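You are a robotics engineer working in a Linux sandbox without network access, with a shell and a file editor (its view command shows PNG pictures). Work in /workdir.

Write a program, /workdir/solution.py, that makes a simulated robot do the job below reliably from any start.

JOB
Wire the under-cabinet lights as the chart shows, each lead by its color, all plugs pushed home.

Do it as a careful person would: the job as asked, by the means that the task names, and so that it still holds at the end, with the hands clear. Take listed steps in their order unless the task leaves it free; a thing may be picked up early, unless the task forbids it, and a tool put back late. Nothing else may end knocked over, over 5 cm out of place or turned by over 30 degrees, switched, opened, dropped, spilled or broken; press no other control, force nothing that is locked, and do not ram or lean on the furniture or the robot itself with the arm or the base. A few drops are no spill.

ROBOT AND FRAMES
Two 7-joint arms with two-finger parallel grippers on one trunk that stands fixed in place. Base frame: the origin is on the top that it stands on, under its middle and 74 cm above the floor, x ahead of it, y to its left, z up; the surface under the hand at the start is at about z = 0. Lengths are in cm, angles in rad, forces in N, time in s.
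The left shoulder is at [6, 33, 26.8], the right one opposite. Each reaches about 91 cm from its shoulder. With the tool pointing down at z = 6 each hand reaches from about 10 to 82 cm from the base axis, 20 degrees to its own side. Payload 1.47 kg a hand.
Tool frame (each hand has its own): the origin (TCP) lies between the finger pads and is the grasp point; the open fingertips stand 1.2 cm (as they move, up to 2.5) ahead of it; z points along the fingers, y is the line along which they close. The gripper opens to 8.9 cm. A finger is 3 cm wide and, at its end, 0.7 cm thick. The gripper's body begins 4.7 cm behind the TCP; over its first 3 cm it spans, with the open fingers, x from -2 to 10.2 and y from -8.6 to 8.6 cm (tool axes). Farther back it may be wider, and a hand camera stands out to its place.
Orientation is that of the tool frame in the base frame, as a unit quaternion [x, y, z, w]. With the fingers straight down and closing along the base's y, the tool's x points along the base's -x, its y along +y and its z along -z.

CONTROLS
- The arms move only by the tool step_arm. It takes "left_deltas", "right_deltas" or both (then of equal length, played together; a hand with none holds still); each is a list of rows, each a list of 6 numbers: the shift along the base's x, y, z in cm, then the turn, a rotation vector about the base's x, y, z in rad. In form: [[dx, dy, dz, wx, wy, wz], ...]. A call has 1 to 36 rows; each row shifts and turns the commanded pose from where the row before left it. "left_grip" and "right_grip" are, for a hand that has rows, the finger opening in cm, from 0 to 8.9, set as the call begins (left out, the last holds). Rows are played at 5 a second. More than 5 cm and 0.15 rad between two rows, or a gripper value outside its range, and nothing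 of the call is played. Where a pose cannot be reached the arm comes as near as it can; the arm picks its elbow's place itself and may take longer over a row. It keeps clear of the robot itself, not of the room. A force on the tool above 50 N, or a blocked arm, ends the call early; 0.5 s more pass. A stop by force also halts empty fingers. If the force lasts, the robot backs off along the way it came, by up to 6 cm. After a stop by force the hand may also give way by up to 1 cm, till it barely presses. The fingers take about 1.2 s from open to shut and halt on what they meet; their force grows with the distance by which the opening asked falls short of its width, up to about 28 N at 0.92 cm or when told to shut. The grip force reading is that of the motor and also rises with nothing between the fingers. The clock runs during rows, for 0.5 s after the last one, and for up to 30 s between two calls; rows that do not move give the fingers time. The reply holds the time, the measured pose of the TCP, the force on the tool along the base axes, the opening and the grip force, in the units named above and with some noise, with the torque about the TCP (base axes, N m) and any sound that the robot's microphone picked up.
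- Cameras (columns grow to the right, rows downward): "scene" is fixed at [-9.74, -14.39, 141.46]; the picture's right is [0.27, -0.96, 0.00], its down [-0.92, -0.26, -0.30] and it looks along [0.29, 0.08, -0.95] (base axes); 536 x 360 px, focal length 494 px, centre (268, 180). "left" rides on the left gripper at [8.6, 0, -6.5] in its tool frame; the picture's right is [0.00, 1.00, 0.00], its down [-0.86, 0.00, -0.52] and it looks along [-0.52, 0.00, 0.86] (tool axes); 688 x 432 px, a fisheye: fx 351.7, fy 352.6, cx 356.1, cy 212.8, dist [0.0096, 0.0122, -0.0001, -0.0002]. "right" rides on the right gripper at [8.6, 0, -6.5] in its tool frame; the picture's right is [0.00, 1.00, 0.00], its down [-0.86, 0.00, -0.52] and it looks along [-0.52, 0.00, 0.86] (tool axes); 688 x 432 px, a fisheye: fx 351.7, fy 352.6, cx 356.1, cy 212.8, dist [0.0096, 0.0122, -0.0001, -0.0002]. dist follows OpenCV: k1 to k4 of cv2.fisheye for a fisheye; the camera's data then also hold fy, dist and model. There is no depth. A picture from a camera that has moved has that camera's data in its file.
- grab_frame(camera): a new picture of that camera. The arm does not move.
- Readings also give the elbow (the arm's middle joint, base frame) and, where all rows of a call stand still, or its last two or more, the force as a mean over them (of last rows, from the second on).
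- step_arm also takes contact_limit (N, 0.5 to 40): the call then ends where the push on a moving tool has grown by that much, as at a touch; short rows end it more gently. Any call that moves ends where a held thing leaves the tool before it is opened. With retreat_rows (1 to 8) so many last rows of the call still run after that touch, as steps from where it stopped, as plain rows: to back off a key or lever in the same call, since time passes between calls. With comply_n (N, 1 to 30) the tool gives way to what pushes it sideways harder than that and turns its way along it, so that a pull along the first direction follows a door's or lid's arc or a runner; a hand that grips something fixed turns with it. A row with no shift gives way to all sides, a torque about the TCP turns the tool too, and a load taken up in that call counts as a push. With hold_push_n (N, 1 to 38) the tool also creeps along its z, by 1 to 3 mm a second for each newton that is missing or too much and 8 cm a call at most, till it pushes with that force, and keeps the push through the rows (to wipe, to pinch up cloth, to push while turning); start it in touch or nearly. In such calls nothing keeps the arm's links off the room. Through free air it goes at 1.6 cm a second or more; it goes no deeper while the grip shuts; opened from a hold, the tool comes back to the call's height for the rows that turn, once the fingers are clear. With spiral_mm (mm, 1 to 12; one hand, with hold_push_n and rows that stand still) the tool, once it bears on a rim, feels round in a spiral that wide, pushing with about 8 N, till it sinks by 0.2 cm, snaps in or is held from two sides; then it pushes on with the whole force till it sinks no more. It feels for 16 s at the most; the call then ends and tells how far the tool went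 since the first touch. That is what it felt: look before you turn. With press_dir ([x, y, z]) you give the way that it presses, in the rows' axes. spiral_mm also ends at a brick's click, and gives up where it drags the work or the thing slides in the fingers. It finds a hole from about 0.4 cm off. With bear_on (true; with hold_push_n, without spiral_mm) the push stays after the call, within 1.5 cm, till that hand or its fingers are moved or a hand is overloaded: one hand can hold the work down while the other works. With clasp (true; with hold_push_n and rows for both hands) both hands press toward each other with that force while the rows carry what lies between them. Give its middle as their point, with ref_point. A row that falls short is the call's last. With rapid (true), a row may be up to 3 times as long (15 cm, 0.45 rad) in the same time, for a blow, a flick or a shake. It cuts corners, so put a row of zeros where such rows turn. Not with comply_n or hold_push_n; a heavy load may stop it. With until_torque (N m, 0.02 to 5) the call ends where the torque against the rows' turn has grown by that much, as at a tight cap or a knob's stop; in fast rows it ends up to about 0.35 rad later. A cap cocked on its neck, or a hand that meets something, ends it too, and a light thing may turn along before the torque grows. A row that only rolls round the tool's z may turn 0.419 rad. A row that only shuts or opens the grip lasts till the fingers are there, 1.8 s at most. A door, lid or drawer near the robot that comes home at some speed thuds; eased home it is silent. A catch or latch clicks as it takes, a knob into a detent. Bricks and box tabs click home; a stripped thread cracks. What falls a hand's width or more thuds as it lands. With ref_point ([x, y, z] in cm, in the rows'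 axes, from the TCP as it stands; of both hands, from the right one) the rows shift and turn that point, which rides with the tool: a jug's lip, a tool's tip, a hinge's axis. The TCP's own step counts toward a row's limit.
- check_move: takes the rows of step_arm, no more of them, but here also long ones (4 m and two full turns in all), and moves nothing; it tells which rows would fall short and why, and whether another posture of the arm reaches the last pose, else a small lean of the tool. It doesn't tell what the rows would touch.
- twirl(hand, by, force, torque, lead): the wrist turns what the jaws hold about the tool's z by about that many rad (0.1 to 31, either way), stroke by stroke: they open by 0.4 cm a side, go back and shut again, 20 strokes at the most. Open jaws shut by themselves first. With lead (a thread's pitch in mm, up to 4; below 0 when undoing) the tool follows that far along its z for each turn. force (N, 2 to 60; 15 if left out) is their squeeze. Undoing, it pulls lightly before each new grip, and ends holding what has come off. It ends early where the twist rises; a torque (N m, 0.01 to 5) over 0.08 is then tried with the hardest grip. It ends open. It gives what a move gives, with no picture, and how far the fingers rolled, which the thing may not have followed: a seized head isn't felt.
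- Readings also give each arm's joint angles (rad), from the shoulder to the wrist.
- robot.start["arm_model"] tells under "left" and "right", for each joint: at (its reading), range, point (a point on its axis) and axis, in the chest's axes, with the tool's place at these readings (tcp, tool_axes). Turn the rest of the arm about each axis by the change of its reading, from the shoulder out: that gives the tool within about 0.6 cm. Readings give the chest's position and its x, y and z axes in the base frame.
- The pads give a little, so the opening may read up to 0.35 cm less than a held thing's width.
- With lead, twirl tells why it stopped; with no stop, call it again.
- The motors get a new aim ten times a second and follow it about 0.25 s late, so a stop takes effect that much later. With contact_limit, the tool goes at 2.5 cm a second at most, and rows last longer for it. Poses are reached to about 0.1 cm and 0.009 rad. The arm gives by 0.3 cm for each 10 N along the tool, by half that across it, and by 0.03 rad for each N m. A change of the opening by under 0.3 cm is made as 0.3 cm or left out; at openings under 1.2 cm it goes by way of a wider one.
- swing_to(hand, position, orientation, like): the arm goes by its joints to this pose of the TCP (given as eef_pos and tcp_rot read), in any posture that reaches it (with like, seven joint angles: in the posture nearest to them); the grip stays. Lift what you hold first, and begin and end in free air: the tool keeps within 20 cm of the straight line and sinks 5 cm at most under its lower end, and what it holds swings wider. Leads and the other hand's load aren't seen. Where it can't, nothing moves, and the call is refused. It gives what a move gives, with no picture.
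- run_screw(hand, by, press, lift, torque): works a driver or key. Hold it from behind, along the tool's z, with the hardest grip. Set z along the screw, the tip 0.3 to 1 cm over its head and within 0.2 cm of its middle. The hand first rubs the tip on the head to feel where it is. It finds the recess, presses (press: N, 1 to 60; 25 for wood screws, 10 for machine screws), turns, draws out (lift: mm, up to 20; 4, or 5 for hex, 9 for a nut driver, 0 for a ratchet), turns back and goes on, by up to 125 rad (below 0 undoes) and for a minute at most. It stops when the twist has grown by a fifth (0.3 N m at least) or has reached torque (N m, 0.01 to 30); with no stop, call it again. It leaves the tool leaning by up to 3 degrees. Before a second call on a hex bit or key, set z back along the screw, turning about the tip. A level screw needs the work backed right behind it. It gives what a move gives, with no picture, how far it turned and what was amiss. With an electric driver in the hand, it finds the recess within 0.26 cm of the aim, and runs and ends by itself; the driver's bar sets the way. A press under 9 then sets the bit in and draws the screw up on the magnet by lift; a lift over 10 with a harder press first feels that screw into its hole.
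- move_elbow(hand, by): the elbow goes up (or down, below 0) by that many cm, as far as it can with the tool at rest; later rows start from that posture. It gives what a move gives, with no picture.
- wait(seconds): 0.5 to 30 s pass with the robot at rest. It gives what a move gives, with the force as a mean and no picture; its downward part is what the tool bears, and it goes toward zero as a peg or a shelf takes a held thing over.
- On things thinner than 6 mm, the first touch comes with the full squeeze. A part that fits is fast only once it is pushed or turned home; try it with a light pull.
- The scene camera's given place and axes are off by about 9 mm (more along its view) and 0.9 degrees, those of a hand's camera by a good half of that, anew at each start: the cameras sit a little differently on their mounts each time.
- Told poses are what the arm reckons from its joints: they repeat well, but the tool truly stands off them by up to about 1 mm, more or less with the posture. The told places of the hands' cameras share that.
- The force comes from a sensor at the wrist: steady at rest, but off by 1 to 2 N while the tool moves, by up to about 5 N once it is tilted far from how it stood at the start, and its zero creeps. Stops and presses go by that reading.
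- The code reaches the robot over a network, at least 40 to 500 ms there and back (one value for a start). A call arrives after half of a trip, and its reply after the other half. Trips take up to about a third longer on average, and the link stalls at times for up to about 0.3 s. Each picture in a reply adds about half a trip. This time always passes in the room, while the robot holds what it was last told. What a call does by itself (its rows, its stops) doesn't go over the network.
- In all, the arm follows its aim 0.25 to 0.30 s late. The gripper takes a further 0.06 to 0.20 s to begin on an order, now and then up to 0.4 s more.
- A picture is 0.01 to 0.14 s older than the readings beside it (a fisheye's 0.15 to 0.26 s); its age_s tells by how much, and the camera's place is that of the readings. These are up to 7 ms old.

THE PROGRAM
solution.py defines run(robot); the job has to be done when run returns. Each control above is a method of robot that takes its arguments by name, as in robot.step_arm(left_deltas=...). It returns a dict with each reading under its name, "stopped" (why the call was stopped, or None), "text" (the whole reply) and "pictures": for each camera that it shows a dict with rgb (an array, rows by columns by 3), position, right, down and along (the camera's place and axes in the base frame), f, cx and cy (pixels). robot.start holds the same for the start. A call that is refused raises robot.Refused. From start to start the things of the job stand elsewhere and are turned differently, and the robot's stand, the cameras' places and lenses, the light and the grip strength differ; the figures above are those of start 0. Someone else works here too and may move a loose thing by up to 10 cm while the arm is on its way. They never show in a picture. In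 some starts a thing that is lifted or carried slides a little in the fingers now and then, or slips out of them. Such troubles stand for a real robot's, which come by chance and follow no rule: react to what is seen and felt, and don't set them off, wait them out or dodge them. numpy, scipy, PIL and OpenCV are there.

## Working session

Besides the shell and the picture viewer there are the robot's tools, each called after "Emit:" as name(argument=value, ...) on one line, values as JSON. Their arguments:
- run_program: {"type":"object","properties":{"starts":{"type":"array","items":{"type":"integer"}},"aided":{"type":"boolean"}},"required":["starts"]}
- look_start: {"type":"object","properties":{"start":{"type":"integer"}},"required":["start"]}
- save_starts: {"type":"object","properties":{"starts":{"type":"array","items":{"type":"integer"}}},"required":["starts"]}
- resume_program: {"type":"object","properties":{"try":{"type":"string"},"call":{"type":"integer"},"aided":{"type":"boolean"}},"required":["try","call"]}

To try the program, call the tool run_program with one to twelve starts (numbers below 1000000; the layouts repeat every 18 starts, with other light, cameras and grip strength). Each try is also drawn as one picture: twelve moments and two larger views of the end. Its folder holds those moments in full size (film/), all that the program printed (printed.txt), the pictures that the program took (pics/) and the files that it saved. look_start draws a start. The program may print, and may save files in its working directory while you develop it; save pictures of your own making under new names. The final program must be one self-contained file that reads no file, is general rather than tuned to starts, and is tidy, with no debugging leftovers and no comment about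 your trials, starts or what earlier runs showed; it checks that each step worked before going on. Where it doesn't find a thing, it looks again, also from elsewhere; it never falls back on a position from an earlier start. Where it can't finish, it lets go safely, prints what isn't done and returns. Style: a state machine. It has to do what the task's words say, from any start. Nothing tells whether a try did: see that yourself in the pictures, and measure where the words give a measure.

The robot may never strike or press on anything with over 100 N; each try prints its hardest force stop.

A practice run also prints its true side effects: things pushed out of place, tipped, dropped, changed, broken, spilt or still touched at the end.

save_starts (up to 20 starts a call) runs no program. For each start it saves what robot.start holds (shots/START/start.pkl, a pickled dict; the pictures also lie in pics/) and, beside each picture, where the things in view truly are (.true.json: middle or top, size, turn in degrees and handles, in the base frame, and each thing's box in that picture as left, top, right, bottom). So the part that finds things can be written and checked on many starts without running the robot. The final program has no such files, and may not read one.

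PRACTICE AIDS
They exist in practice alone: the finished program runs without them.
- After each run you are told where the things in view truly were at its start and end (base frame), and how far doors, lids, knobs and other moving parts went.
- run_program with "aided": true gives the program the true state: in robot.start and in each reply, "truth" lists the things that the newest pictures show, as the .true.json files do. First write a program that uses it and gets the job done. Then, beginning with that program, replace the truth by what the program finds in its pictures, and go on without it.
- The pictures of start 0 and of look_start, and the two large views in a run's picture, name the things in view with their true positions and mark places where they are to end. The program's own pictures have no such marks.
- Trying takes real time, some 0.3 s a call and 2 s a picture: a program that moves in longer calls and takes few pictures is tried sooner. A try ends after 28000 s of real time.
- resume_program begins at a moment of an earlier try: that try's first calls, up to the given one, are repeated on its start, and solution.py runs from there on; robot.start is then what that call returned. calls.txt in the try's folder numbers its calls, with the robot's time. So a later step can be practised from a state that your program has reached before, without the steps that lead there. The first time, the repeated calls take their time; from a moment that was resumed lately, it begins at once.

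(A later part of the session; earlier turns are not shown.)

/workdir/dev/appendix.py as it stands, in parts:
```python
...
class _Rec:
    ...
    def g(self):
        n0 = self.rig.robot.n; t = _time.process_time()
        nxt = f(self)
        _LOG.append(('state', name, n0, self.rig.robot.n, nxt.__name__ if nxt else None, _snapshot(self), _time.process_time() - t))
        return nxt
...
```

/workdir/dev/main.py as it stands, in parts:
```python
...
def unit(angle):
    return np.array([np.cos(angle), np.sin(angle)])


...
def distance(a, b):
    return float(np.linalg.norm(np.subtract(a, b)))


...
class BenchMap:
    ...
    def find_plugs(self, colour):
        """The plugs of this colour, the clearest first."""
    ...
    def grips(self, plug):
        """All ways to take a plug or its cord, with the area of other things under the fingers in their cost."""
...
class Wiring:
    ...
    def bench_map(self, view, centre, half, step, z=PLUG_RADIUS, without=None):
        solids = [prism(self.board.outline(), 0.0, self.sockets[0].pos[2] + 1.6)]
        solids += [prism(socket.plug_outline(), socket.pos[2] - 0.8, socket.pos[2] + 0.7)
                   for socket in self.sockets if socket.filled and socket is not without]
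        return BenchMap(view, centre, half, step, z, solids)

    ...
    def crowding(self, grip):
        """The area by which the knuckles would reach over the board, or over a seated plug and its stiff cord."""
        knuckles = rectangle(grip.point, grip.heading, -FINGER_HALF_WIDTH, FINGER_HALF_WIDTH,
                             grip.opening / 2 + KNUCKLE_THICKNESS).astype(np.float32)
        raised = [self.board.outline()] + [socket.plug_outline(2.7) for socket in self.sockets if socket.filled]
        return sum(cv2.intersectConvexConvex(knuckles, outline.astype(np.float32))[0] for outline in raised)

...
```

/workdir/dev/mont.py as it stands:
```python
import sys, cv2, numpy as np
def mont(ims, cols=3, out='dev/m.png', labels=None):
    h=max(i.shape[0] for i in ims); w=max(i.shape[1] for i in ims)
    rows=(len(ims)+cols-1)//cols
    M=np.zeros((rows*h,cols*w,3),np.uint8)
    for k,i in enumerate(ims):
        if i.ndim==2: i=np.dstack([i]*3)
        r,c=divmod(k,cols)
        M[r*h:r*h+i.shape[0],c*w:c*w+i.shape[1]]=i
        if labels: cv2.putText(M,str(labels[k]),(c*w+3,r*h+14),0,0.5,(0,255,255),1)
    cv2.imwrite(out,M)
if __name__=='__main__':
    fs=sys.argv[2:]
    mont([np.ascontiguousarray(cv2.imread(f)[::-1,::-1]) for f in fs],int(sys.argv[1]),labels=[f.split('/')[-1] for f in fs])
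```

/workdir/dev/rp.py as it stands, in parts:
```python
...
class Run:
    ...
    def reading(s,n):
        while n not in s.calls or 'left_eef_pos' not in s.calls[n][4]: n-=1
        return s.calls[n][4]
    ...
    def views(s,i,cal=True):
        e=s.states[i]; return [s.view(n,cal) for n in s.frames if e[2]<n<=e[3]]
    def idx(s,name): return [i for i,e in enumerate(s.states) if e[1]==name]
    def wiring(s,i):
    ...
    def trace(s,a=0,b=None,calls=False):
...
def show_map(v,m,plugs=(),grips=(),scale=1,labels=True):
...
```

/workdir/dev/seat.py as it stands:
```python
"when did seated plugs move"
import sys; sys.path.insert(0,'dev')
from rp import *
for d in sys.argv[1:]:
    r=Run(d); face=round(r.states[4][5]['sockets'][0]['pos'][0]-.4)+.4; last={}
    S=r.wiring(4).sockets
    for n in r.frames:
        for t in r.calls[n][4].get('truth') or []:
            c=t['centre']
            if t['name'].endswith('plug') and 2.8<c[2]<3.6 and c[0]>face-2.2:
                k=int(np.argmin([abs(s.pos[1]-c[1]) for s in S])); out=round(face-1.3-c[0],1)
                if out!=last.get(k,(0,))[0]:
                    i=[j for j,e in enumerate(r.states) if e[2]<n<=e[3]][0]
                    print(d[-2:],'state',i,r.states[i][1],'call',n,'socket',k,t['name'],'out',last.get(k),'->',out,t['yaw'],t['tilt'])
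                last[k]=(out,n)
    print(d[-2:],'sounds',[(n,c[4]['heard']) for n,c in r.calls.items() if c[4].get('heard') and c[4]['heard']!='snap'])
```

Emit:
run_program(starts=[33,36,24,30,200,201,202,203,204,205,206,207], aided=true)

```text
start 33: the program ran to its end; ended at 747 s after 288 calls; force stops 0; side effects: none; picture: runs/019_start33/film.png
truly, at the start (base frame, cm): yellow lead middle [22.0, 16.5, 0.3]; yellow plug middle [29.9, 25.2, 0.6], turned -55.0 degrees; yellow plug middle [33.3, 20.3, 0.6], turned -56.0 degrees; black lead middle [19.2, 7.7, 0.4]; black plug middle [28.5, 14.8, 0.6], turned -66.0 degrees; black plug middle [30.9, 9.4, 0.6], turned -69.0 degrees; red lead middle [26.2, -8.9, 0.3]; red plug middle [36.9, -3.8, 0.6], turned -79.0 degrees; red plug middle [38.0, -9.7, 0.6], turned -79.0 degrees; blue lead middle [26.3, -27.5, 0.4]; blue plug middle [35.0, -19.2, 0.6], turned -59.0 degrees; blue plug middle [37.5, -24.7, 0.6], turned -61.0 degrees; green lead middle [22.6, -33.2, 0.3]; green plug middle [33.9, -35.4, 0.6], turned -115.0 degrees; green plug middle [32.3, -40.1, 0.6], turned -113.0 degrees; wiring chart middle [71.4, -1.8, 13.3], turned -90.0 degrees
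truly, at the end (base frame, cm): yellow lead middle [31.4, 17.3, 2.1]; yellow plug middle [41.1, 29.5, 3.3], turned -90.0 degrees; yellow plug middle [41.1, 5.1, 3.3], turned -90.0 degrees; black lead middle [29.9, 14.5, 1.6]; black plug middle [41.1, 19.5, 3.3], turned -90.0 degrees; black plug middle [41.1, 9.3, 3.3], turned -90.0 degrees; red lead middle [29.9, -8.3, 1.6]; red plug middle [41.1, -3.3, 3.3], turned -90.0 degrees; red plug middle [41.1, -13.0, 3.2], turned -90.0 degrees; blue lead middle [31.1, -10.5, 2.0]; blue plug middle [41.1, 0.9, 3.2], turned -89.0 degrees; blue plug middle [41.1, -21.9, 3.2], turned -90.0 degrees; green lead middle [29.9, -30.9, 1.7]; green plug middle [41.1, -26.1, 3.2], turned -90.0 degrees; green plug middle [41.1, -35.5, 3.3], turned -90.0 degrees; bumper holder middle [17.0, 82.2, 0.8], turned 0.0 degrees
All 10 plugs are home.
..... SagcP SagcP SagcP SagcP SagcP SagcP SagcP SagL SagLD SagcP SagcP SagcP S I.

start 36: the program ran to its end; ended at 626 s after 255 calls; force stops 0; side effects: none; picture: runs/019_start36/film.png
truly, at the start (base frame, cm): yellow lead middle [18.8, 20.0, 0.3]; yellow plug middle [30.6, 20.7, 0.6], turned -101.0 degrees; yellow plug middle [29.4, 14.8, 0.6], turned -101.0 degrees; black lead middle [14.0, -2.3, 0.3]; black plug middle [25.7, -0.5, 0.6], turned -96.0 degrees; black plug middle [25.1, -6.4, 0.6], turned -96.0 degrees; red lead middle [23.0, -10.3, 0.3]; red plug middle [34.7, -9.1, 0.6], turned -99.0 degrees; red plug middle [33.8, -15.0, 0.6], turned -99.0 degrees; blue lead middle [19.9, -21.6, 0.3]; blue plug middle [31.7, -20.3, 0.6], turned -98.0 degrees; blue plug middle [30.8, -26.2, 0.6], turned -98.0 degrees; green lead middle [26.6, -37.7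, 0.3]; green plug middle [37.6, -33.5, 0.6], turned -84.0 degrees; green plug middle [38.3, -39.5, 0.6], turned -84.0 degrees; wiring chart middle [71.8, -9.5, 13.3], turned -90.0 degrees
truly, at the end (base frame, cm): yellow lead middle [31.6, 12.3, 1.6]; yellow plug middle [41.1, 24.5, 3.2], turned -90.0 degrees; yellow plug middle [41.1, 0.1, 3.2], turned -90.0 degrees; black lead middle [29.9, 9.5, 1.7]; black plug middle [41.1, 14.5, 3.3], turned -90.0 degrees; black plug middle [41.1, 4.3, 3.3], turned -90.0 degrees; red lead middle [29.9, -13.8, 1.6]; red plug middle [41.1, -8.3, 3.2], turned -90.0 degrees; red plug middle [41.1, -18.0, 3.2], turned -90.0 degrees; blue lead middle [31.2, -15.4, 2.0]; blue plug middle [41.1, -4.1, 3.2], turned -90.0 degrees; blue plug middle [41.1, -26.9, 3.2], turned -90.0 degrees; green lead middle [29.9, -36.0, 1.7]; green plug middle [41.1, -31.1, 3.3], turned -90.0 degrees; green plug middle [41.1, -40.5, 3.2], turned -90.0 degrees; bumper holder middle [17.0, 77.2, 0.8], turned 0.0 degrees
All 10 plugs are home.
..... SagcP SagcP SagcP SagcP SagcP SagcP SagcP SagcP SagcP SagcP S I.

start 24: the program ran to its end; ended at 843 s after 379 calls; force stops 0; side effects: none; picture: runs/019_start24/film.png
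truly, at the start (base frame, cm): yellow lead middle [15.9, 21.8, 0.3]; yellow plug middle [27.5, 24.1, 0.6], turned -93.0 degrees; yellow plug middle [27.2, 18.1, 0.6], turned -93.0 degrees; black lead middle [26.0, 14.3, 0.3]; black plug middle [37.5, 17.2, 0.6], turned -92.0 degrees; black plug middle [37.3, 11.2, 0.6], turned -92.0 degrees; red lead middle [21.5, -4.3, 0.3]; red plug middle [31.8, 0.9, 0.6], turned -79.0 degrees; red plug middle [33.5, -4.8, 0.6], turned -79.0 degrees; blue lead middle [17.5, -10.7, 0.4]; blue plug middle [28.7, -14.6, 0.6], turned -123.0 degrees; blue plug middle [25.2, -19.3, 0.6], turned -124.0 degrees; green lead middle [23.7, -41.4, 0.3]; green plug middle [34.3, -36.3, 0.6], turned -79.0 degrees; green plug middle [35.4, -42.2, 0.6], turned -79.0 degrees; wiring chart middle [70.9, -8.0, 13.3], turned -90.0 degrees
truly, at the end (base frame, cm): yellow lead middle [31.5, 12.4, 1.9]; yellow plug middle [41.1, 24.5, 3.2], turned -91.0 degrees; yellow plug middle [41.1, 0.1, 3.2], turned -90.0 degrees; black lead middle [30.0, 9.0, 1.5]; black plug middle [41.1, 14.5, 3.2], turned -90.0 degrees; black plug middle [41.1, 4.3, 3.2], turned -90.0 degrees; red lead middle [29.9, -12.7, 1.6]; red plug middle [41.1, -8.3, 3.2], turned -90.0 degrees; red plug middle [41.1, -18.0, 3.3], turned -90.0 degrees; blue lead middle [31.2, -15.3, 1.9]; blue plug middle [41.1, -4.1, 3.2], turned -90.0 degrees; blue plug middle [41.1, -26.9, 3.2], turned -90.0 degrees; green lead middle [29.9, -35.6, 1.6]; green plug middle [41.1, -31.1, 3.2], turned -90.0 degrees; green plug middle [41.1, -40.5, 3.2], turned -90.0 degrees; bumper holder middle [17.0, 77.2, 0.8], turned 0.0 degrees
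All 10 plugs are home.
..... SagcP SagcP SagcP SagcP SagcP SagcP SagcP SagcP SagcP SagL SagL SagcP S IRRRRRRRRR I.

start 30: the program ran to its end; ended at 561 s after 257 calls; force stops 0; side effects: none; picture: runs/019_start30/film.png
truly, at the start (base frame, cm): yellow lead middle [23.8, 35.8, 0.3]; yellow plug middle [35.0, 32.4, 0.6], turned -122.0 degrees; yellow plug middle [31.9, 27.3, 0.6], turned -122.0 degrees; black lead middle [20.2, 7.3, 0.6]; black plug middle [28.4, 15.9, 0.6], turned -57.0 degrees; black plug middle [31.4, 10.6, 0.7], turned -59.0 degrees; red lead middle [26.3, 5.9, 0.4]; red plug middle [37.8, 3.6, 0.6], turned -115.0 degrees; red plug middle [35.3, -1.8, 0.6], turned -116.0 degrees; blue lead middle [18.7, -6.7, 0.3]; blue plug middle [30.5, -6.0, 0.6], turned -101.0 degrees; blue plug middle [29.3, -11.9, 0.6], turned -101.0 degrees; green lead middle [25.7, -25.0, 0.3]; green plug middle [37.2, -22.7, 0.6], turned -94.0 degrees; green plug middle [36.9, -28.7, 0.6], turned -94.0 degrees; wiring chart middle [70.9, 2.0, 13.3], turned -90.0 degrees
truly, at the end (base frame, cm): yellow lead middle [31.5, 22.3, 1.8]; yellow plug middle [41.1, 34.5, 3.2], turned -90.0 degrees; yellow plug middle [41.1, 10.1, 3.3], turned -90.0 degrees; black lead middle [32.7, 13.9, 1.9]; black plug middle [41.1, 24.4, 3.2], turned -89.0 degrees; black plug middle [41.1, 14.3, 3.2], turned -90.0 degrees; red lead middle [30.9, 0.2, 1.6]; red plug middle [41.1, 1.7, 3.2], turned -90.0 degrees; red plug middle [41.1, -8.0, 3.2], turned -90.0 degrees; blue lead middle [31.2, -5.4, 1.8]; blue plug middle [41.1, 5.9, 3.2], turned -90.0 degrees; blue plug middle [41.1, -16.9, 3.2], turned -90.0 degrees; green lead middle [29.9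, -25.7, 1.8]; green plug middle [41.1, -21.1, 3.3], turned -90.0 degrees; green plug middle [41.1, -30.5, 3.3], turned -90.0 degrees; bumper holder middle [17.0, 87.2, 0.8], turned 0.0 degrees
All 10 plugs are home.
..... SagcP SagcP SagcP SagcP SagcP SagcP SagcP SagcP SagcP SagcP S I.

start 200: the program ran to its end; ended at 847 s after 366 calls; force stops 0; side effects: none; picture: runs/019_start200/film.png
truly, at the start (base frame, cm): yellow lead middle [18.3, 20.0, 0.4]; yellow plug middle [30.0, 20.4, 0.6], turned -102.0 degrees; yellow plug middle [28.8, 14.6, 0.6], turned -102.0 degrees; black lead middle [26.1, 16.0, 0.3]; black plug middle [37.8, 16.6, 0.6], turned -102.0 degrees; black plug middle [36.6, 10.8, 0.6], turned -102.0 degrees; red lead middle [20.8, -5.4, 0.3]; red plug middle [31.0, 0.5, 0.6], turned -74.0 degrees; red plug middle [32.6, -5.3, 0.6], turned -74.0 degrees; blue lead middle [26.0, -23.5, 0.3]; blue plug middle [36.7, -18.5, 0.6], turned -80.0 degrees; blue plug middle [37.7, -24.4, 0.6], turned -80.0 degrees; green lead middle [23.8, -41.9, 0.3]; green plug middle [35.2, -38.9, 0.6], turned -90.0 degrees; green plug middle [35.1, -44.9, 0.6], turned -90.0 degrees; wiring chart middle [71.6, -10.4, 13.3], turned -89.0 degrees
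truly, at the end (base frame, cm): yellow lead middle [31.5, 12.4, 1.9]; yellow plug middle [41.1, 24.5, 3.2], turned -90.0 degrees; yellow plug middle [41.1, 0.1, 3.2], turned -90.0 degrees; black lead middle [30.0, 9.3, 1.4]; black plug middle [41.1, 14.5, 3.2], turned -90.0 degrees; black plug middle [41.1, 4.3, 3.2], turned -90.0 degrees; red lead middle [29.9, -12.8, 1.5]; red plug middle [41.1, -8.3, 3.2], turned -90.0 degrees; red plug middle [41.1, -18.0, 3.2], turned -90.0 degrees; blue lead middle [31.2, -14.3, 1.9]; blue plug middle [41.1, -4.1, 3.2], turned -91.0 degrees; blue plug middle [41.1, -26.9, 3.2], turned -90.0 degrees; green lead middle [29.9, -35.6, 1.6]; green plug middle [41.1, -31.1, 3.2], turned -90.0 degrees; green plug middle [41.1, -40.5, 3.2], turned -90.0 degrees; bumper holder middle [17.0, 77.2, 0.8], turned 0.0 degrees
All 10 plugs are home.
..... SagcP SagcP SagcP SagcP SagcP SagcP SagcP SagcP SagcP SagL SagcP S IRRRRRRRRR I.

start 201: the program ran to its end; ended at 601 s after 254 calls; force stops 0; side effects: none; picture: runs/019_start201/film.png
truly, at the start (base frame, cm): yellow lead middle [24.3, 28.2, 0.3]; yellow plug middle [34.1, 34.9, 0.6], turned -70.0 degrees; yellow plug middle [36.1, 29.2, 0.6], turned -70.0 degrees; black lead middle [15.6, 9.7, 0.3]; black plug middle [26.5, 15.6, 0.6], turned -70.0 degrees; black plug middle [26.6, 10.0, 0.6], turned -70.0 degrees; red lead middle [20.5, 2.6, 0.4]; red plug middle [32.5, 2.9, 0.6], turned -97.0 degrees; red plug middle [30.7, -2.7, 0.6], turned -105.0 degrees; blue lead middle [24.5, -8.0, 0.3]; blue plug middle [36.2, -8.5, 0.6], turned -108.0 degrees; blue plug middle [34.4, -14.3, 0.6], turned -108.0 degrees; green lead middle [25.9, -25.4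, 0.3]; green plug middle [36.9, -21.4, 0.6], turned -85.0 degrees; green plug middle [37.5, -27.4, 0.6], turned -85.0 degrees; wiring chart middle [70.9, 2.0, 13.3], turned -90.0 degrees
truly, at the end (base frame, cm): yellow lead middle [31.5, 22.3, 1.9]; yellow plug middle [41.1, 34.5, 3.3], turned -90.0 degrees; yellow plug middle [41.1, 10.1, 3.3], turned -90.0 degrees; black lead middle [31.1, 15.6, 1.7]; black plug middle [41.1, 24.5, 3.3], turned -89.0 degrees; black plug middle [41.1, 14.3, 3.2], turned -90.0 degrees; red lead middle [32.0, 1.8, 1.8]; red plug middle [41.1, 1.7, 3.2], turned -90.0 degrees; red plug middle [41.1, -8.0, 3.2], turned -91.0 degrees; blue lead middle [31.2, -5.6, 1.8]; blue plug middle [41.1, 5.9, 3.3], turned -90.0 degrees; blue plug middle [41.1, -16.9, 3.2], turned -90.0 degrees; green lead middle [29.9, -25.7, 1.8]; green plug middle [41.1, -21.1, 3.3], turned -90.0 degrees; green plug middle [41.1, -30.5, 3.3], turned -90.0 degrees; bumper holder middle [17.0, 87.2, 0.8], turned 0.0 degrees
All 10 plugs are home.
..... SagcP SagcP SagcP SagcP SagcP SagcP SagcP SagcP SagcP SagcP S I.

start 202: the program ran to its end; ended at 649 s after 272 calls; force stops 0; side effects: none; picture: runs/019_start202/film.png
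truly, at the start (base frame, cm): yellow lead middle [23.0, 38.3, 0.3]; yellow plug middle [34.7, 36.4, 0.6], turned -114.0 degrees; yellow plug middle [32.2, 30.9, 0.6], turned -114.0 degrees; black lead middle [25.5, 15.2, 0.3]; black plug middle [37.0, 17.4, 0.6], turned -94.0 degrees; black plug middle [36.6, 11.5, 0.6], turned -94.0 degrees; red lead middle [21.5, -5.6, 0.3]; red plug middle [31.8, 0.2, 0.6], turned -75.0 degrees; red plug middle [33.3, -5.7, 0.6], turned -75.0 degrees; blue lead middle [25.3, -13.0, 0.4]; blue plug middle [36.7, -15.9, 0.6], turned -118.0 degrees; blue plug middle [33.9, -21.2, 0.6], turned -119.0 degrees; green lead middle [17.8, -23.6, 0.3]; green plug middle [29.3, -26.1, 0.6], turned -117.0 degrees; green plug middle [26.5, -31.4, 0.6], turned -117.0 degrees; wiring chart middle [70.9, 2.0, 13.3], turned -90.0 degrees
truly, at the end (base frame, cm): yellow lead middle [31.5, 22.3, 2.1]; yellow plug middle [41.1, 34.5, 3.2], turned -90.0 degrees; yellow plug middle [41.1, 10.1, 3.3], turned -90.0 degrees; black lead middle [30.0, 19.5, 1.6]; black plug middle [41.1, 24.5, 3.3], turned -90.0 degrees; black plug middle [41.1, 14.3, 3.3], turned -90.0 degrees; red lead middle [31.4, -0.6, 1.8]; red plug middle [41.1, 1.7, 3.2], turned -90.0 degrees; red plug middle [41.1, -8.0, 3.2], turned -90.0 degrees; blue lead middle [31.3, -5.5, 2.3]; blue plug middle [41.1, 5.9, 3.3], turned -89.0 degrees; blue plug middle [41.1, -16.9, 3.2], turned -90.0 degrees; green lead middle [29.9, -25.6, 1.7]; green plug middle [41.1, -21.1, 3.2], turned -90.0 degrees; green plug middle [41.1, -30.5, 3.2], turned -90.0 degrees; bumper holder middle [17.0, 87.2, 0.8], turned 0.0 degrees
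All 10 plugs are home.
..... SagcP SagcP SagcP SagcP SagcP SagcP SagcP SagcP SagcP SagLD SagcP S I.

start 203: the program ran to its end; ended at 609 s after 252 calls; force stops 0; side effects: none; picture: runs/019_start203/film.png
truly, at the start (base frame, cm): yellow lead middle [23.4, 47.4, 0.3]; yellow plug middle [35.2, 47.4, 0.6], turned -105.0 degrees; yellow plug middle [33.6, 41.6, 0.6], turned -105.0 degrees; black lead middle [15.1, 19.5, 0.3]; black plug middle [26.3, 22.9, 0.6], turned -88.0 degrees; black plug middle [26.5, 16.9, 0.6], turned -88.0 degrees; red lead middle [23.8, 3.4, 0.4]; red plug middle [31.3, 12.3, 0.6], turned -55.0 degrees; red plug middle [35.0, 7.5, 0.6], turned -54.0 degrees; blue lead middle [22.9, 1.0, 0.5]; blue plug middle [35.1, 3.3, 0.7], turned -91.0 degrees; blue plug middle [33.4, -2.8, 0.6], turned -91.0 degrees; green lead middle [16.1, -12.1, 0.3]; green plug middle [27.8, -10.4, 0.6], turned -97.0 degrees; green plug middle [27.1, -16.4, 0.6], turned -97.0 degrees; wiring chart middle [70.9, 12.0, 13.3], turned -90.0 degrees
truly, at the end (base frame, cm): yellow lead middle [31.5, 32.3, 2.1]; yellow plug middle [41.1, 44.5, 3.2], turned -90.0 degrees; yellow plug middle [41.1, 20.1, 3.3], turned -90.0 degrees; black lead middle [30.0, 29.4, 1.6]; black plug middle [41.1, 34.5, 3.2], turned -90.0 degrees; black plug middle [41.1, 24.3, 3.2], turned -90.0 degrees; red lead middle [29.9, 7.3, 1.6]; red plug middle [41.1, 11.7, 3.2], turned -90.0 degrees; red plug middle [41.1, 2.0, 3.3], turned -90.0 degrees; blue lead middle [31.2, 4.5, 1.8]; blue plug middle [41.1, 15.9, 3.3], turned -90.0 degrees; blue plug middle [41.1, -6.9, 3.3], turned -90.0 degrees; green lead middle [29.9, -15.6, 1.7]; green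 plug middle [41.1, -11.1, 3.2], turned -90.0 degrees; green plug middle [41.1, -20.5, 3.2], turned -90.0 degrees
All 10 plugs are home.
..... SagcP SagcP SagcP SagcP SagcP SagcP SagcP SagcP SagcP SagcP S I.

start 204: the program ran to its end; ended at 811 s after 362 calls; force stops 0; side effects: none; picture: runs/019_start204/film.png
truly, at the start (base frame, cm): yellow lead middle [15.9, 21.8, 0.3]; yellow plug middle [27.5, 24.1, 0.6], turned -93.0 degrees; yellow plug middle [27.2, 18.1, 0.6], turned -93.0 degrees; black lead middle [26.0, 14.3, 0.3]; black plug middle [37.5, 17.2, 0.6], turned -92.0 degrees; black plug middle [37.3, 11.2, 0.6], turned -92.0 degrees; red lead middle [21.5, -4.3, 0.3]; red plug middle [31.8, 0.9, 0.6], turned -79.0 degrees; red plug middle [33.5, -4.8, 0.6], turned -79.0 degrees; blue lead middle [17.5, -10.7, 0.4]; blue plug middle [28.7, -14.6, 0.6], turned -123.0 degrees; blue plug middle [25.2, -19.3, 0.6], turned -124.0 degrees; green lead middle [23.7, -41.4, 0.3]; green plug middle [34.3, -36.3, 0.6], turned -79.0 degrees; green plug middle [35.4, -42.2, 0.6], turned -79.0 degrees; downlight box middle [72.0, -55.0, 3.8], turned -98.0 degrees
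truly, at the end (base frame, cm): yellow lead middle [31.5, 12.3, 2.0]; yellow plug middle [41.1, 24.5, 3.2], turned -90.0 degrees; yellow plug middle [41.1, 0.1, 3.2], turned -90.0 degrees; black lead middle [30.0, 9.0, 1.5]; black plug middle [41.1, 14.5, 3.2], turned -90.0 degrees; black plug middle [41.1, 4.3, 3.2], turned -90.0 degrees; red lead middle [32.2, -16.5, 1.4]; red plug middle [41.1, -8.3, 3.2], turned -90.0 degrees; red plug middle [41.1, -18.0, 3.2], turned -90.0 degrees; blue lead middle [31.2, -15.5, 2.0]; blue plug middle [41.1, -4.1, 3.2], turned -90.0 degrees; blue plug middle [41.1, -26.9, 3.2], turned -90.0 degrees; green lead middle [29.9, -35.6, 1.5]; green plug middle [41.1, -31.1, 3.2], turned -90.0 degrees; green plug middle [41.1, -40.5, 3.2], turned -91.0 degrees; bumper holder middle [17.0, 77.2, 0.8], turned 0.0 degrees
All 10 plugs are home.
..... SagcP SagcP SagcP SagcP SagcP SagcP SagcP SagcP SagcP Sag SagcP S IRRRRRRRRR I.

start 205: the program ran to its end; ended at 584 s after 250 calls; force stops 0; side effects: none; picture: runs/019_start205/film.png
truly, at the start (base frame, cm): yellow lead middle [23.9, 33.9, 0.3]; yellow plug middle [34.8, 38.3, 0.6], turned -82.0 degrees; yellow plug middle [35.6, 32.4, 0.6], turned -82.0 degrees; black lead middle [19.0, 20.2, 0.3]; black plug middle [30.6, 18.2, 0.6], turned -115.0 degrees; black plug middle [28.0, 12.7, 0.6], turned -115.0 degrees; red lead middle [22.2, -3.0, 0.3]; red plug middle [33.3, 1.2, 0.6], turned -84.0 degrees; red plug middle [33.9, -4.8, 0.6], turned -84.0 degrees; blue lead middle [19.5, -18.0, 0.4]; blue plug middle [26.4, -7.8, 0.7], turned -49.0 degrees; blue plug middle [31.5, -15.6, 0.7], turned -61.0 degrees; green lead middle [24.1, -18.4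, 0.4]; green plug middle [35.1, -22.7, 0.6], turned -126.0 degrees; green plug middle [31.6, -27.6, 0.6], turned -125.0 degrees; wiring chart middle [71.3, 0.6, 13.3], turned -89.0 degrees
truly, at the end (base frame, cm): yellow lead middle [31.5, 22.3, 2.1]; yellow plug middle [41.1, 34.5, 3.3], turned -90.0 degrees; yellow plug middle [41.1, 10.1, 3.2], turned -90.0 degrees; black lead middle [30.0, 19.5, 1.5]; black plug middle [41.1, 24.5, 3.2], turned -90.0 degrees; black plug middle [41.1, 14.3, 3.2], turned -90.0 degrees; red lead middle [30.0, -2.5, 1.5]; red plug middle [41.1, 1.7, 3.2], turned -90.0 degrees; red plug middle [41.1, -8.0, 3.2], turned -90.0 degrees; blue lead middle [31.6, -7.2, 1.9]; blue plug middle [41.1, 5.9, 3.2], turned -90.0 degrees; blue plug middle [41.1, -16.9, 3.2], turned -90.0 degrees; green lead middle [31.0, -22.1, 1.8]; green plug middle [41.1, -21.1, 3.3], turned -90.0 degrees; green plug middle [41.1, -30.5, 3.3], turned -90.0 degrees; bumper holder middle [17.0, 87.2, 0.8], turned 0.0 degrees
All 10 plugs are home.
..... SagcP SagcP SagcP SagcP SagcP SagcP SagcP SagcP SagcP SagcP S I.

start 206: the program ran to its end; ended at 617 s after 272 calls; force stops 0; side effects: none; picture: runs/019_start206/film.png
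truly, at the start (base frame, cm): yellow lead middle [26.4, 33.0, 0.3]; yellow plug middle [37.1, 38.0, 0.6], turned -79.0 degrees; yellow plug middle [38.2, 32.1, 0.6], turned -79.0 degrees; black lead middle [22.2, 18.4, 0.3]; black plug middle [33.7, 16.0, 0.6], turned -116.0 degrees; black plug middle [31.1, 10.7, 0.6], turned -116.0 degrees; red lead middle [21.8, -0.3, 0.3]; red plug middle [33.3, 2.6, 0.6], turned -90.0 degrees; red plug middle [33.2, -3.4, 0.6], turned -90.0 degrees; blue lead middle [17.7, -9.4, 0.3]; blue plug middle [29.4, -7.5, 0.6], turned -95.0 degrees; blue plug middle [28.8, -13.4, 0.6], turned -95.0 degrees; green lead middle [15.5, -21.7, 0.3]; green plug middle [27.3, -22.2, 0.6], turned -107.0 degrees; green plug middle [25.5, -27.9, 0.6], turned -107.0 degrees; wiring chart middle [71.3, 5.3, 13.3], turned -90.0 degrees
truly, at the end (base frame, cm): yellow lead middle [31.5, 22.3, 2.1]; yellow plug middle [41.1, 34.5, 3.3], turned -90.0 degrees; yellow plug middle [41.1, 10.1, 3.2], turned -91.0 degrees; black lead middle [30.0, 19.5, 1.5]; black plug middle [41.1, 24.5, 3.2], turned -90.0 degrees; black plug middle [41.1, 14.3, 3.2], turned -90.0 degrees; red lead middle [29.9, -2.6, 1.6]; red plug middle [41.1, 1.7, 3.2], turned -90.0 degrees; red plug middle [41.1, -8.0, 3.3], turned -90.0 degrees; blue lead middle [31.2, -5.5, 2.0]; blue plug middle [41.1, 5.9, 3.2], turned -90.0 degrees; blue plug middle [41.1, -16.9, 3.2], turned -90.0 degrees; green lead middle [29.9, -25.6, 1.8]; green plug middle [41.1, -21.1, 3.3], turned -90.0 degrees; green plug middle [41.1, -30.5, 3.3], turned -90.0 degrees; bumper holder middle [17.0, 87.2, 0.8], turned 0.0 degrees
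All 10 plugs are home.
..... SagcP SagcP SagcP SagcP SagcP SagcP SagcP SagcP SagcP SagLD SagcP S I.

start 207: the program ran to its end; ended at 562 s after 254 calls; force stops 0; side effects: none; picture: runs/019_start207/film.png
truly, at the start (base frame, cm): yellow lead middle [25.6, 40.9, 0.3]; yellow plug middle [37.4, 41.6, 0.6], turned -101.0 degrees; yellow plug middle [36.2, 35.7, 0.6], turned -101.0 degrees; black lead middle [22.7, 31.2, 0.3]; black plug middle [34.5, 32.1, 0.6], turned -101.0 degrees; black plug middle [33.4, 26.2, 0.6], turned -101.0 degrees; red lead middle [24.9, 11.7, 0.3]; red plug middle [35.1, 17.7, 0.6], turned -74.0 degrees; red plug middle [36.7, 11.9, 0.6], turned -74.0 degrees; blue lead middle [19.8, -4.3, 0.4]; blue plug middle [30.8, 0.2, 0.6], turned -84.0 degrees; blue plug middle [31.5, -5.8, 0.6], turned -83.0 degrees; green lead middle [25.7, -7.7, 0.3]; green plug middle [36.5, -12.5, 0.6], turned -129.0 degrees; green plug middle [32.7, -17.2, 0.6], turned -127.0 degrees; wiring chart middle [70.9, 12.0, 13.3], turned -90.0 degrees
truly, at the end (base frame, cm): yellow lead middle [31.5, 32.3, 2.1]; yellow plug middle [41.1, 44.5, 3.3], turned -89.0 degrees; yellow plug middle [41.1, 20.1, 3.2], turned -90.0 degrees; black lead middle [30.0, 29.0, 1.6]; black plug middle [41.1, 34.5, 3.3], turned -90.0 degrees; black plug middle [41.1, 24.3, 3.2], turned -90.0 degrees; red lead middle [29.9, 6.9, 1.6]; red plug middle [41.1, 11.7, 3.2], turned -90.0 degrees; red plug middle [41.1, 2.0, 3.2], turned -90.0 degrees; blue lead middle [31.2, 4.6, 2.1]; blue plug middle [41.1, 15.9, 3.3], turned -90.0 degrees; blue plug middle [41.1, -6.9, 3.3], turned -90.0 degrees; green lead middle [29.9, -16.0, 1.8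]; green plug middle [41.1, -11.1, 3.3], turned -90.0 degrees; green plug middle [41.1, -20.5, 3.3], turned -90.0 degrees
All 10 plugs are home.
..... SagcP SagcP SagcP SagcP SagcP SagcP SagcP SagcP SagcP SagcP S I.
```

View /workdir/runs/019_start204/film.png

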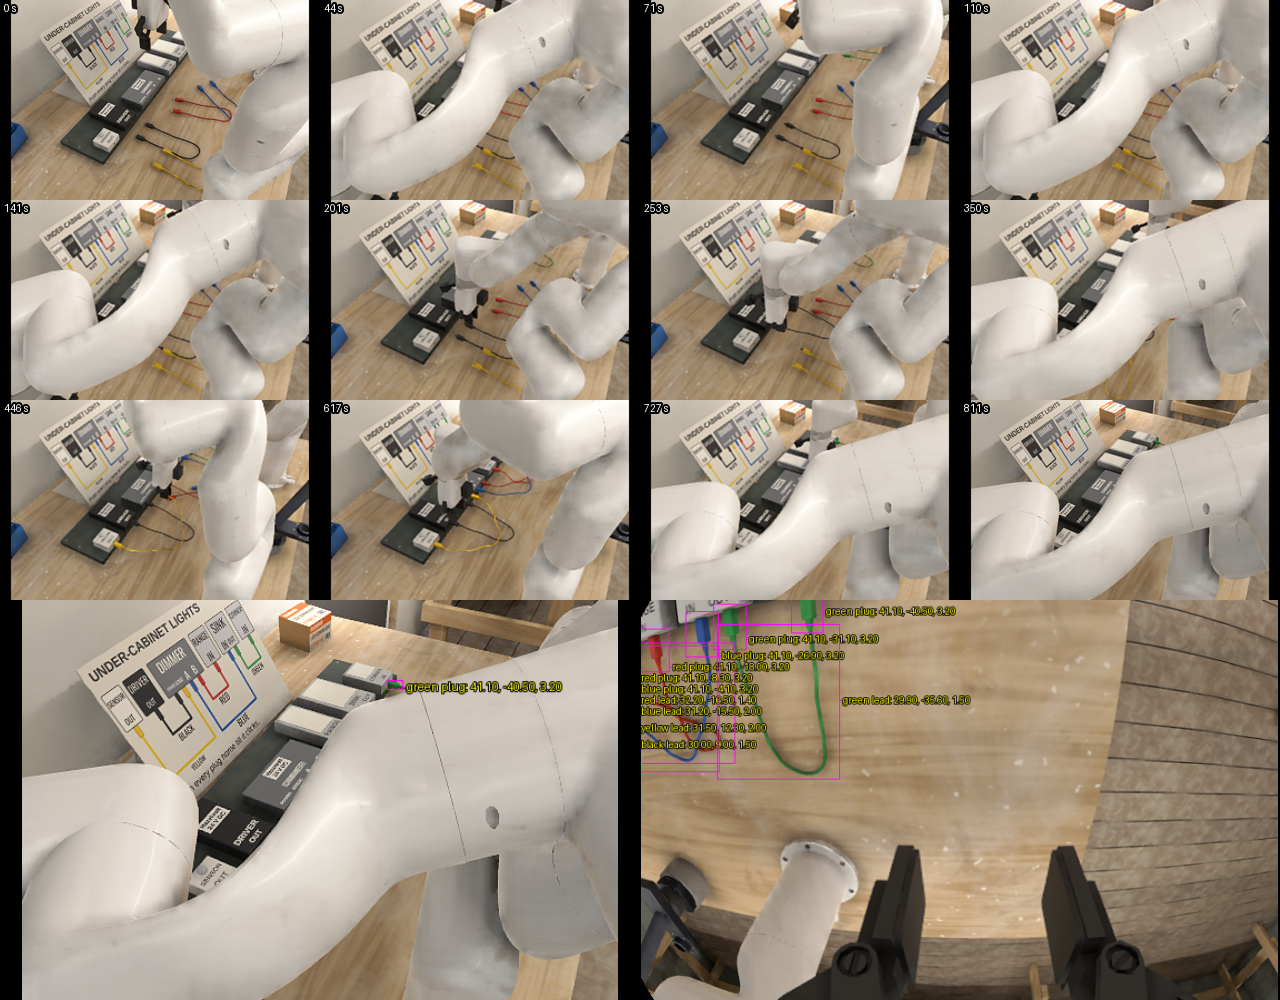

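```bash
cd /workdir && python dev/seat.py $(ls runs | grep -E '^019') | cut -c1-200 | head -40; python - <<'EOF'
import sys; sys.path.insert(0,'dev')
from rp import *
T=[]
for d in sorted(glob.glob('runs/019_*')):
    r=Run(d)
    for i,e in enumerate(r.states):
        for n in range(e[2]+1,e[3]+1):
            c=r.calls.get(n)
            if not c or c[2]=='grab_frame': continue
            h=e[5]['hand'] or 'left'
            if 'comply_n' in c[3]:
                if e[1]=='push_home': T.append(np.r_[np.array(c[4][h+'_eef_pos'])-r.reading(n-1)[h+'_eef_pos'],np.linalg.norm(c[4][h+'_contact_force']),c[4]['time_s']-r.reading(n-1)['time_s']])
                else:
                    t=np.array(c[4][h+'_eef_pos'])-r.reading(n-1)[h+'_eef_pos']
                    if np.abs(t).max()>.12: print('   press',d[-3:],n,t)
            elif c[4].get('stopped') or np.linalg.norm(c[4][h+'_contact_force'])>4: print(d[-3:],i,e[1],n,c[4][h+'_eef_pos'],c[4][h+'_contact_force'],(c[4]['stopped'] or '')[:40])
print(np.percentile(T,[0,5,50,95,100],axis=0))
EOF
cat dev/mv.py | head -30; python dev/mv.py $(ls runs | grep -E '^019') | cut -c1-200 | head -30
```

```text
00 state 54 survey call 250 socket 4 blue plug out (0.0, 235) -> 0.1 -89.0 88
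00 state 54 survey call 250 socket 7 blue plug out (0.0, 235) -> 0.1 -94.0 90
00 state 70 inspect call 364 socket 4 blue plug out (0.1, 271) -> 0.0 -91.0 90
00 state 70 inspect call 364 socket 7 blue plug out (0.1, 271) -> 0.0 -90.0 91
00 sounds []
01 sounds []
02 sounds []
03 sounds []
04 sounds []
05 sounds []
06 sounds []
07 sounds []
24 state 54 survey call 248 socket 4 blue plug out (0.0, 236) -> 0.1 -87.0 88
24 state 74 inspect call 377 socket 4 blue plug out (0.1, 282) -> 0.0 -90.0 90
24 sounds []
30 sounds []
33 sounds []
36 sounds []
200 53 pull_clear 240 [27.08, -8.62, 3.02] [4.3, -0.9, 0.6] 
200 53 pull_clear 243 [27.06, -8.63, 5.52] [5.2, -1.8, 0.3] 
200 53 pull_clear 244 [27.27, -8.72, 8.25] [7.4, -2.0, -2.1] stopped in row 4 (right hand): the force
200 53 pull_clear 246 [28.5, -9.12, 10.21] [4.4, -0.9, -1.6] stopped in row 3 (right hand): the force
   press 200 347 [ 0.03  0.02 -0.14]
   press 200 358 [-0.02  0.03 -0.13]
204 52 grasp 239 [30.92, -14.61, 2.96] [-0.1, -0.2, 2.2] stopped in row 12 (right hand): the forc
   press 204 282 [-0.05  0.   -0.14]
t24 53 pull_clear 241 [26.48, -11.49, 3.18] [1.9, 0.7, -0.1] stopped in row 8 (right hand): the force
[[ 1.27 -0.16 -0.23  0.62  4.9 ]
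 [ 1.37 -0.12 -0.16  0.75  5.  ]
 [ 1.48  0.   -0.06  1.47  5.6 ]
 [ 1.64  0.12  0.06  2.41  6.1 ]
 [ 1.71  0.15  0.13  8.05  6.4 ]]
"plugs that moved between frames with no hand near the bench"
import sys; sys.path.insert(0,'dev')
from rp import *
for d in sys.argv[1:]:
    r=Run(d); known={}; last=0; out=[]
    for n,c in r.calls.items():
        q=c[4]
        if 'left_eef_pos' in q and min(q['left_eef_pos'][2],q['right_eef_pos'][2])<8.3: known={}
        T=[t for t in q.get('truth') or [] if not t['name'].endswith('lead')]
        names={t['name'] for t in T}
        for nm in names:
            P=[np.array(t['centre']) for t in T if t['name']==nm]; K=known.setdefault(nm,[])
            for p in P:
                if all(distance(p,k)>.5 for k in K):
                    if len(K)>=(2 if 'plug' in nm else 1): out.append((n,nm,p.tolist(),[k.tolist() for k in K])); K.clear(); K+=P
                    else: K.append(p)
    print(d,out[:4])
019_start200 []
019_start201 []
019_start202 []
019_start203 []
019_start204 []
019_start205 []
019_start206 []
019_start207 []
019_start24 []
019_start30 []
019_start33 [(257, 'blue plug', [36.3, -30.8, 1.3], [[41.1, 0.9, 3.3], [37.0, -30.1, 1.3]])]
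019_start36 []
```

```bash
cd /workdir && python - <<'EOF'
import sys; sys.path.insert(0,'dev')
from rp import *
ims=[];lab=[]
for d in ('24','200','204','202','206','33'):
    r=Run('019_start'+d)
    for i in r.idx('approach'):
        w=r.wiring(i)
        if w.grip.kind=='firm' and r.states[i+1][4]=='carry': continue
        v=r.views(i)[-1]; m=w.bench_map(v,w.plug.centre-2*unit(w.plug.heading),(12,12),0.06)
        P=m.find_plugs(w.plug.colour); ims.append(show_map(v,m,P,[w.grip],1,False)[0]); lab.append(f'{d} {i} {w.plug.colour} {w.grip.kind}')
        p=min(P,key=lambda p:distance(p.centre,w.plug.centre))
        print(d,i,' '.join(f'{g.kind[0]}{g.along:.1f}{"h" if g.z>3 else ""}:{g.cost:.1f}+{3*w.crowding(g):.1f}' for g in m.grips(p)[:13]))
mont(ims,4,labels=lab)
r=Run('019_start200')
for i in r.idx('approach'): r.trace(i,i+1)
EOF
```

```text
24 51 f-0.6:5.6+17.7 f-0.6:3.8+15.3 f-1.0:2.3+15.7 f-1.4:2.1+16.4 f-0.3:5.5+15.4 f-0.7h:2.1+15.4 b-2.0:5.1+16.4 b0.4:14.4+16.4 b1.2:25.8+18.1 b2.0:37.3+21.1 b-1.8h:2.5+16.7 b1.8h:33.8+20.2 c-3.3:5.9+10.6
24 55 f-0.6:2.1+10.1 f-0.6:0.8+9.5 f-1.0:0.5+7.5 f-1.4:0.4+5.6 f-0.3:1.4+11.0 f-0.7h:0.7+9.0 b-2.0:1.2+2.9 b0.4:7.0+14.0 b1.2:13.8+14.6 b2.0:21.5+14.8 b-1.8h:1.5+3.7 b1.8h:19.5+14.8 c-3.3:1.7+0.0
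200 51 f-0.6:11.9+5.8 f-0.6:11.6+5.3 f-1.0:10.5+4.4 f-1.4:8.8+4.5 f-0.3:12.9+7.0 f-0.7h:10.5+4.9 b-2.0:6.9+5.7 b0.4:15.4+12.4 b1.2:16.6+17.6 b2.0:13.7+18.2 b-1.8h:6.3+5.3 b1.8h:15.2+18.6 c-3.3:5.9+4.4
204 51 f-0.6:0.8+0.0 f-0.6:0.5+0.0 f-1.0:2.3+0.0 f-1.4:5.7+0.0 f-0.3:0.5+0.0 f-0.7h:0.8+0.0 b-2.0:10.9+0.0 b0.4:2.2+0.0 b1.2:2.2+0.0 b2.0:2.3+0.0 b-1.8h:8.0+0.0 b1.8h:1.5+0.0 c-3.3:20.0+0.0
202 51 f-0.6:0.0+0.0 f-0.6:0.1+0.0 f-1.0:0.2+0.0 f-1.4:0.4+0.0 f-0.3:0.5+0.0 f-0.7h:0.6+0.0 b-2.0:1.2+0.0 b0.4:1.2+0.0 b1.2:1.2+0.0 b2.0:1.3+0.0 b-1.8h:1.5+0.0 b1.8h:1.5+0.0 c-3.3:1.7+0.0
206 51 f-0.6:0.0+0.0 f-0.6:0.1+0.0 f-1.0:0.2+0.0 f-1.4:0.4+0.0 f-0.3:0.5+0.0 f-0.7h:0.6+0.0 b-2.0:1.2+0.0 b0.4:2.2+0.0 b1.2:2.2+0.0 b2.0:2.3+0.0 b-1.8h:1.5+0.0 b1.8h:1.5+0.0 c-3.3:1.7+0.0
33 41 f-0.6:9.1+0.0 f-0.6:8.9+0.0 f-1.0:8.2+0.0 f-1.4:7.4+0.0 f-0.3:9.6+0.0 f-0.7h:8.1+0.0 b-2.0:6.4+0.0 b0.4:10.4+1.5 b1.2:10.3+5.6 b2.0:10.2+9.7 b-1.8h:5.9+0.0 b1.8h:9.0+8.7 c-3.3:2.4+0.0
33 45 f-0.6:6.0+0.0 f-0.6:5.6+0.0 f-1.0:4.2+0.0 f-1.4:2.7+0.0 f-0.3:7.4+0.0 f-0.7h:5.8+0.0 b-2.0:1.3+0.0 b0.4:11.7+0.0 b1.2:11.7+0.0 b2.0:9.0+0.0 b-1.8h:2.2+0.0 b1.8h:9.9+0.0 c-3.3:1.7+0.0
6 approach [56-58] grasp right blue [ 37.8  -24.56] h0.17 sc1.32 ->y-26.9 firm -0.6 z2.70 c0.02
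11 approach [76-78] grasp left black [36.4  10.57] h6.08 sc1.26 ->y4.3 firm -0.6 z2.70 c0.03
16 approach [96-98] grasp right green [ 35.2  -39.03] h0.00 sc1.12 ->y-31.1 firm -0.6 z2.70 c0.03
21 approach [115-117] grasp right green [ 35.4  -44.84] h5.90 sc1.14 ->y-40.5 firm -0.6 z2.70 c0.02
26 approach [135-137] grasp left yellow [29.9  20.46] h6.08 sc1.28 ->y24.5 firm -0.6 z2.70 c0.04
31 approach [154-156] grasp left black [38.  16.7] h6.14 sc1.10 ->y14.5 firm -0.6 z2.70 c0.02
36 approach [174-176] grasp left yellow [29.6   9.25] h5.09 sc1.15 ->y0.1 firm -0.6 z2.70 c0.05
41 approach [194-196] grasp right red [30.9   0.41] h0.29 sc1.24 ->y-8.3 firm -0.6 z2.70 c0.03
46 approach [213-215] grasp right blue [ 36.7 -18.7] h0.14 sc1.28 ->y-4.1 firm -0.6 z2.70 c0.04
51 approach [233-235] grasp right red [36.5  -4.82] h0.99 sc1.19 ->y-18.0 cord -8.3 z2.65 c1.95
55 approach [251-253] grasp right red [ 35.   -11.76] h6.05 sc1.15 ->y-18.0 firm -0.6 z2.70 c0.01
```

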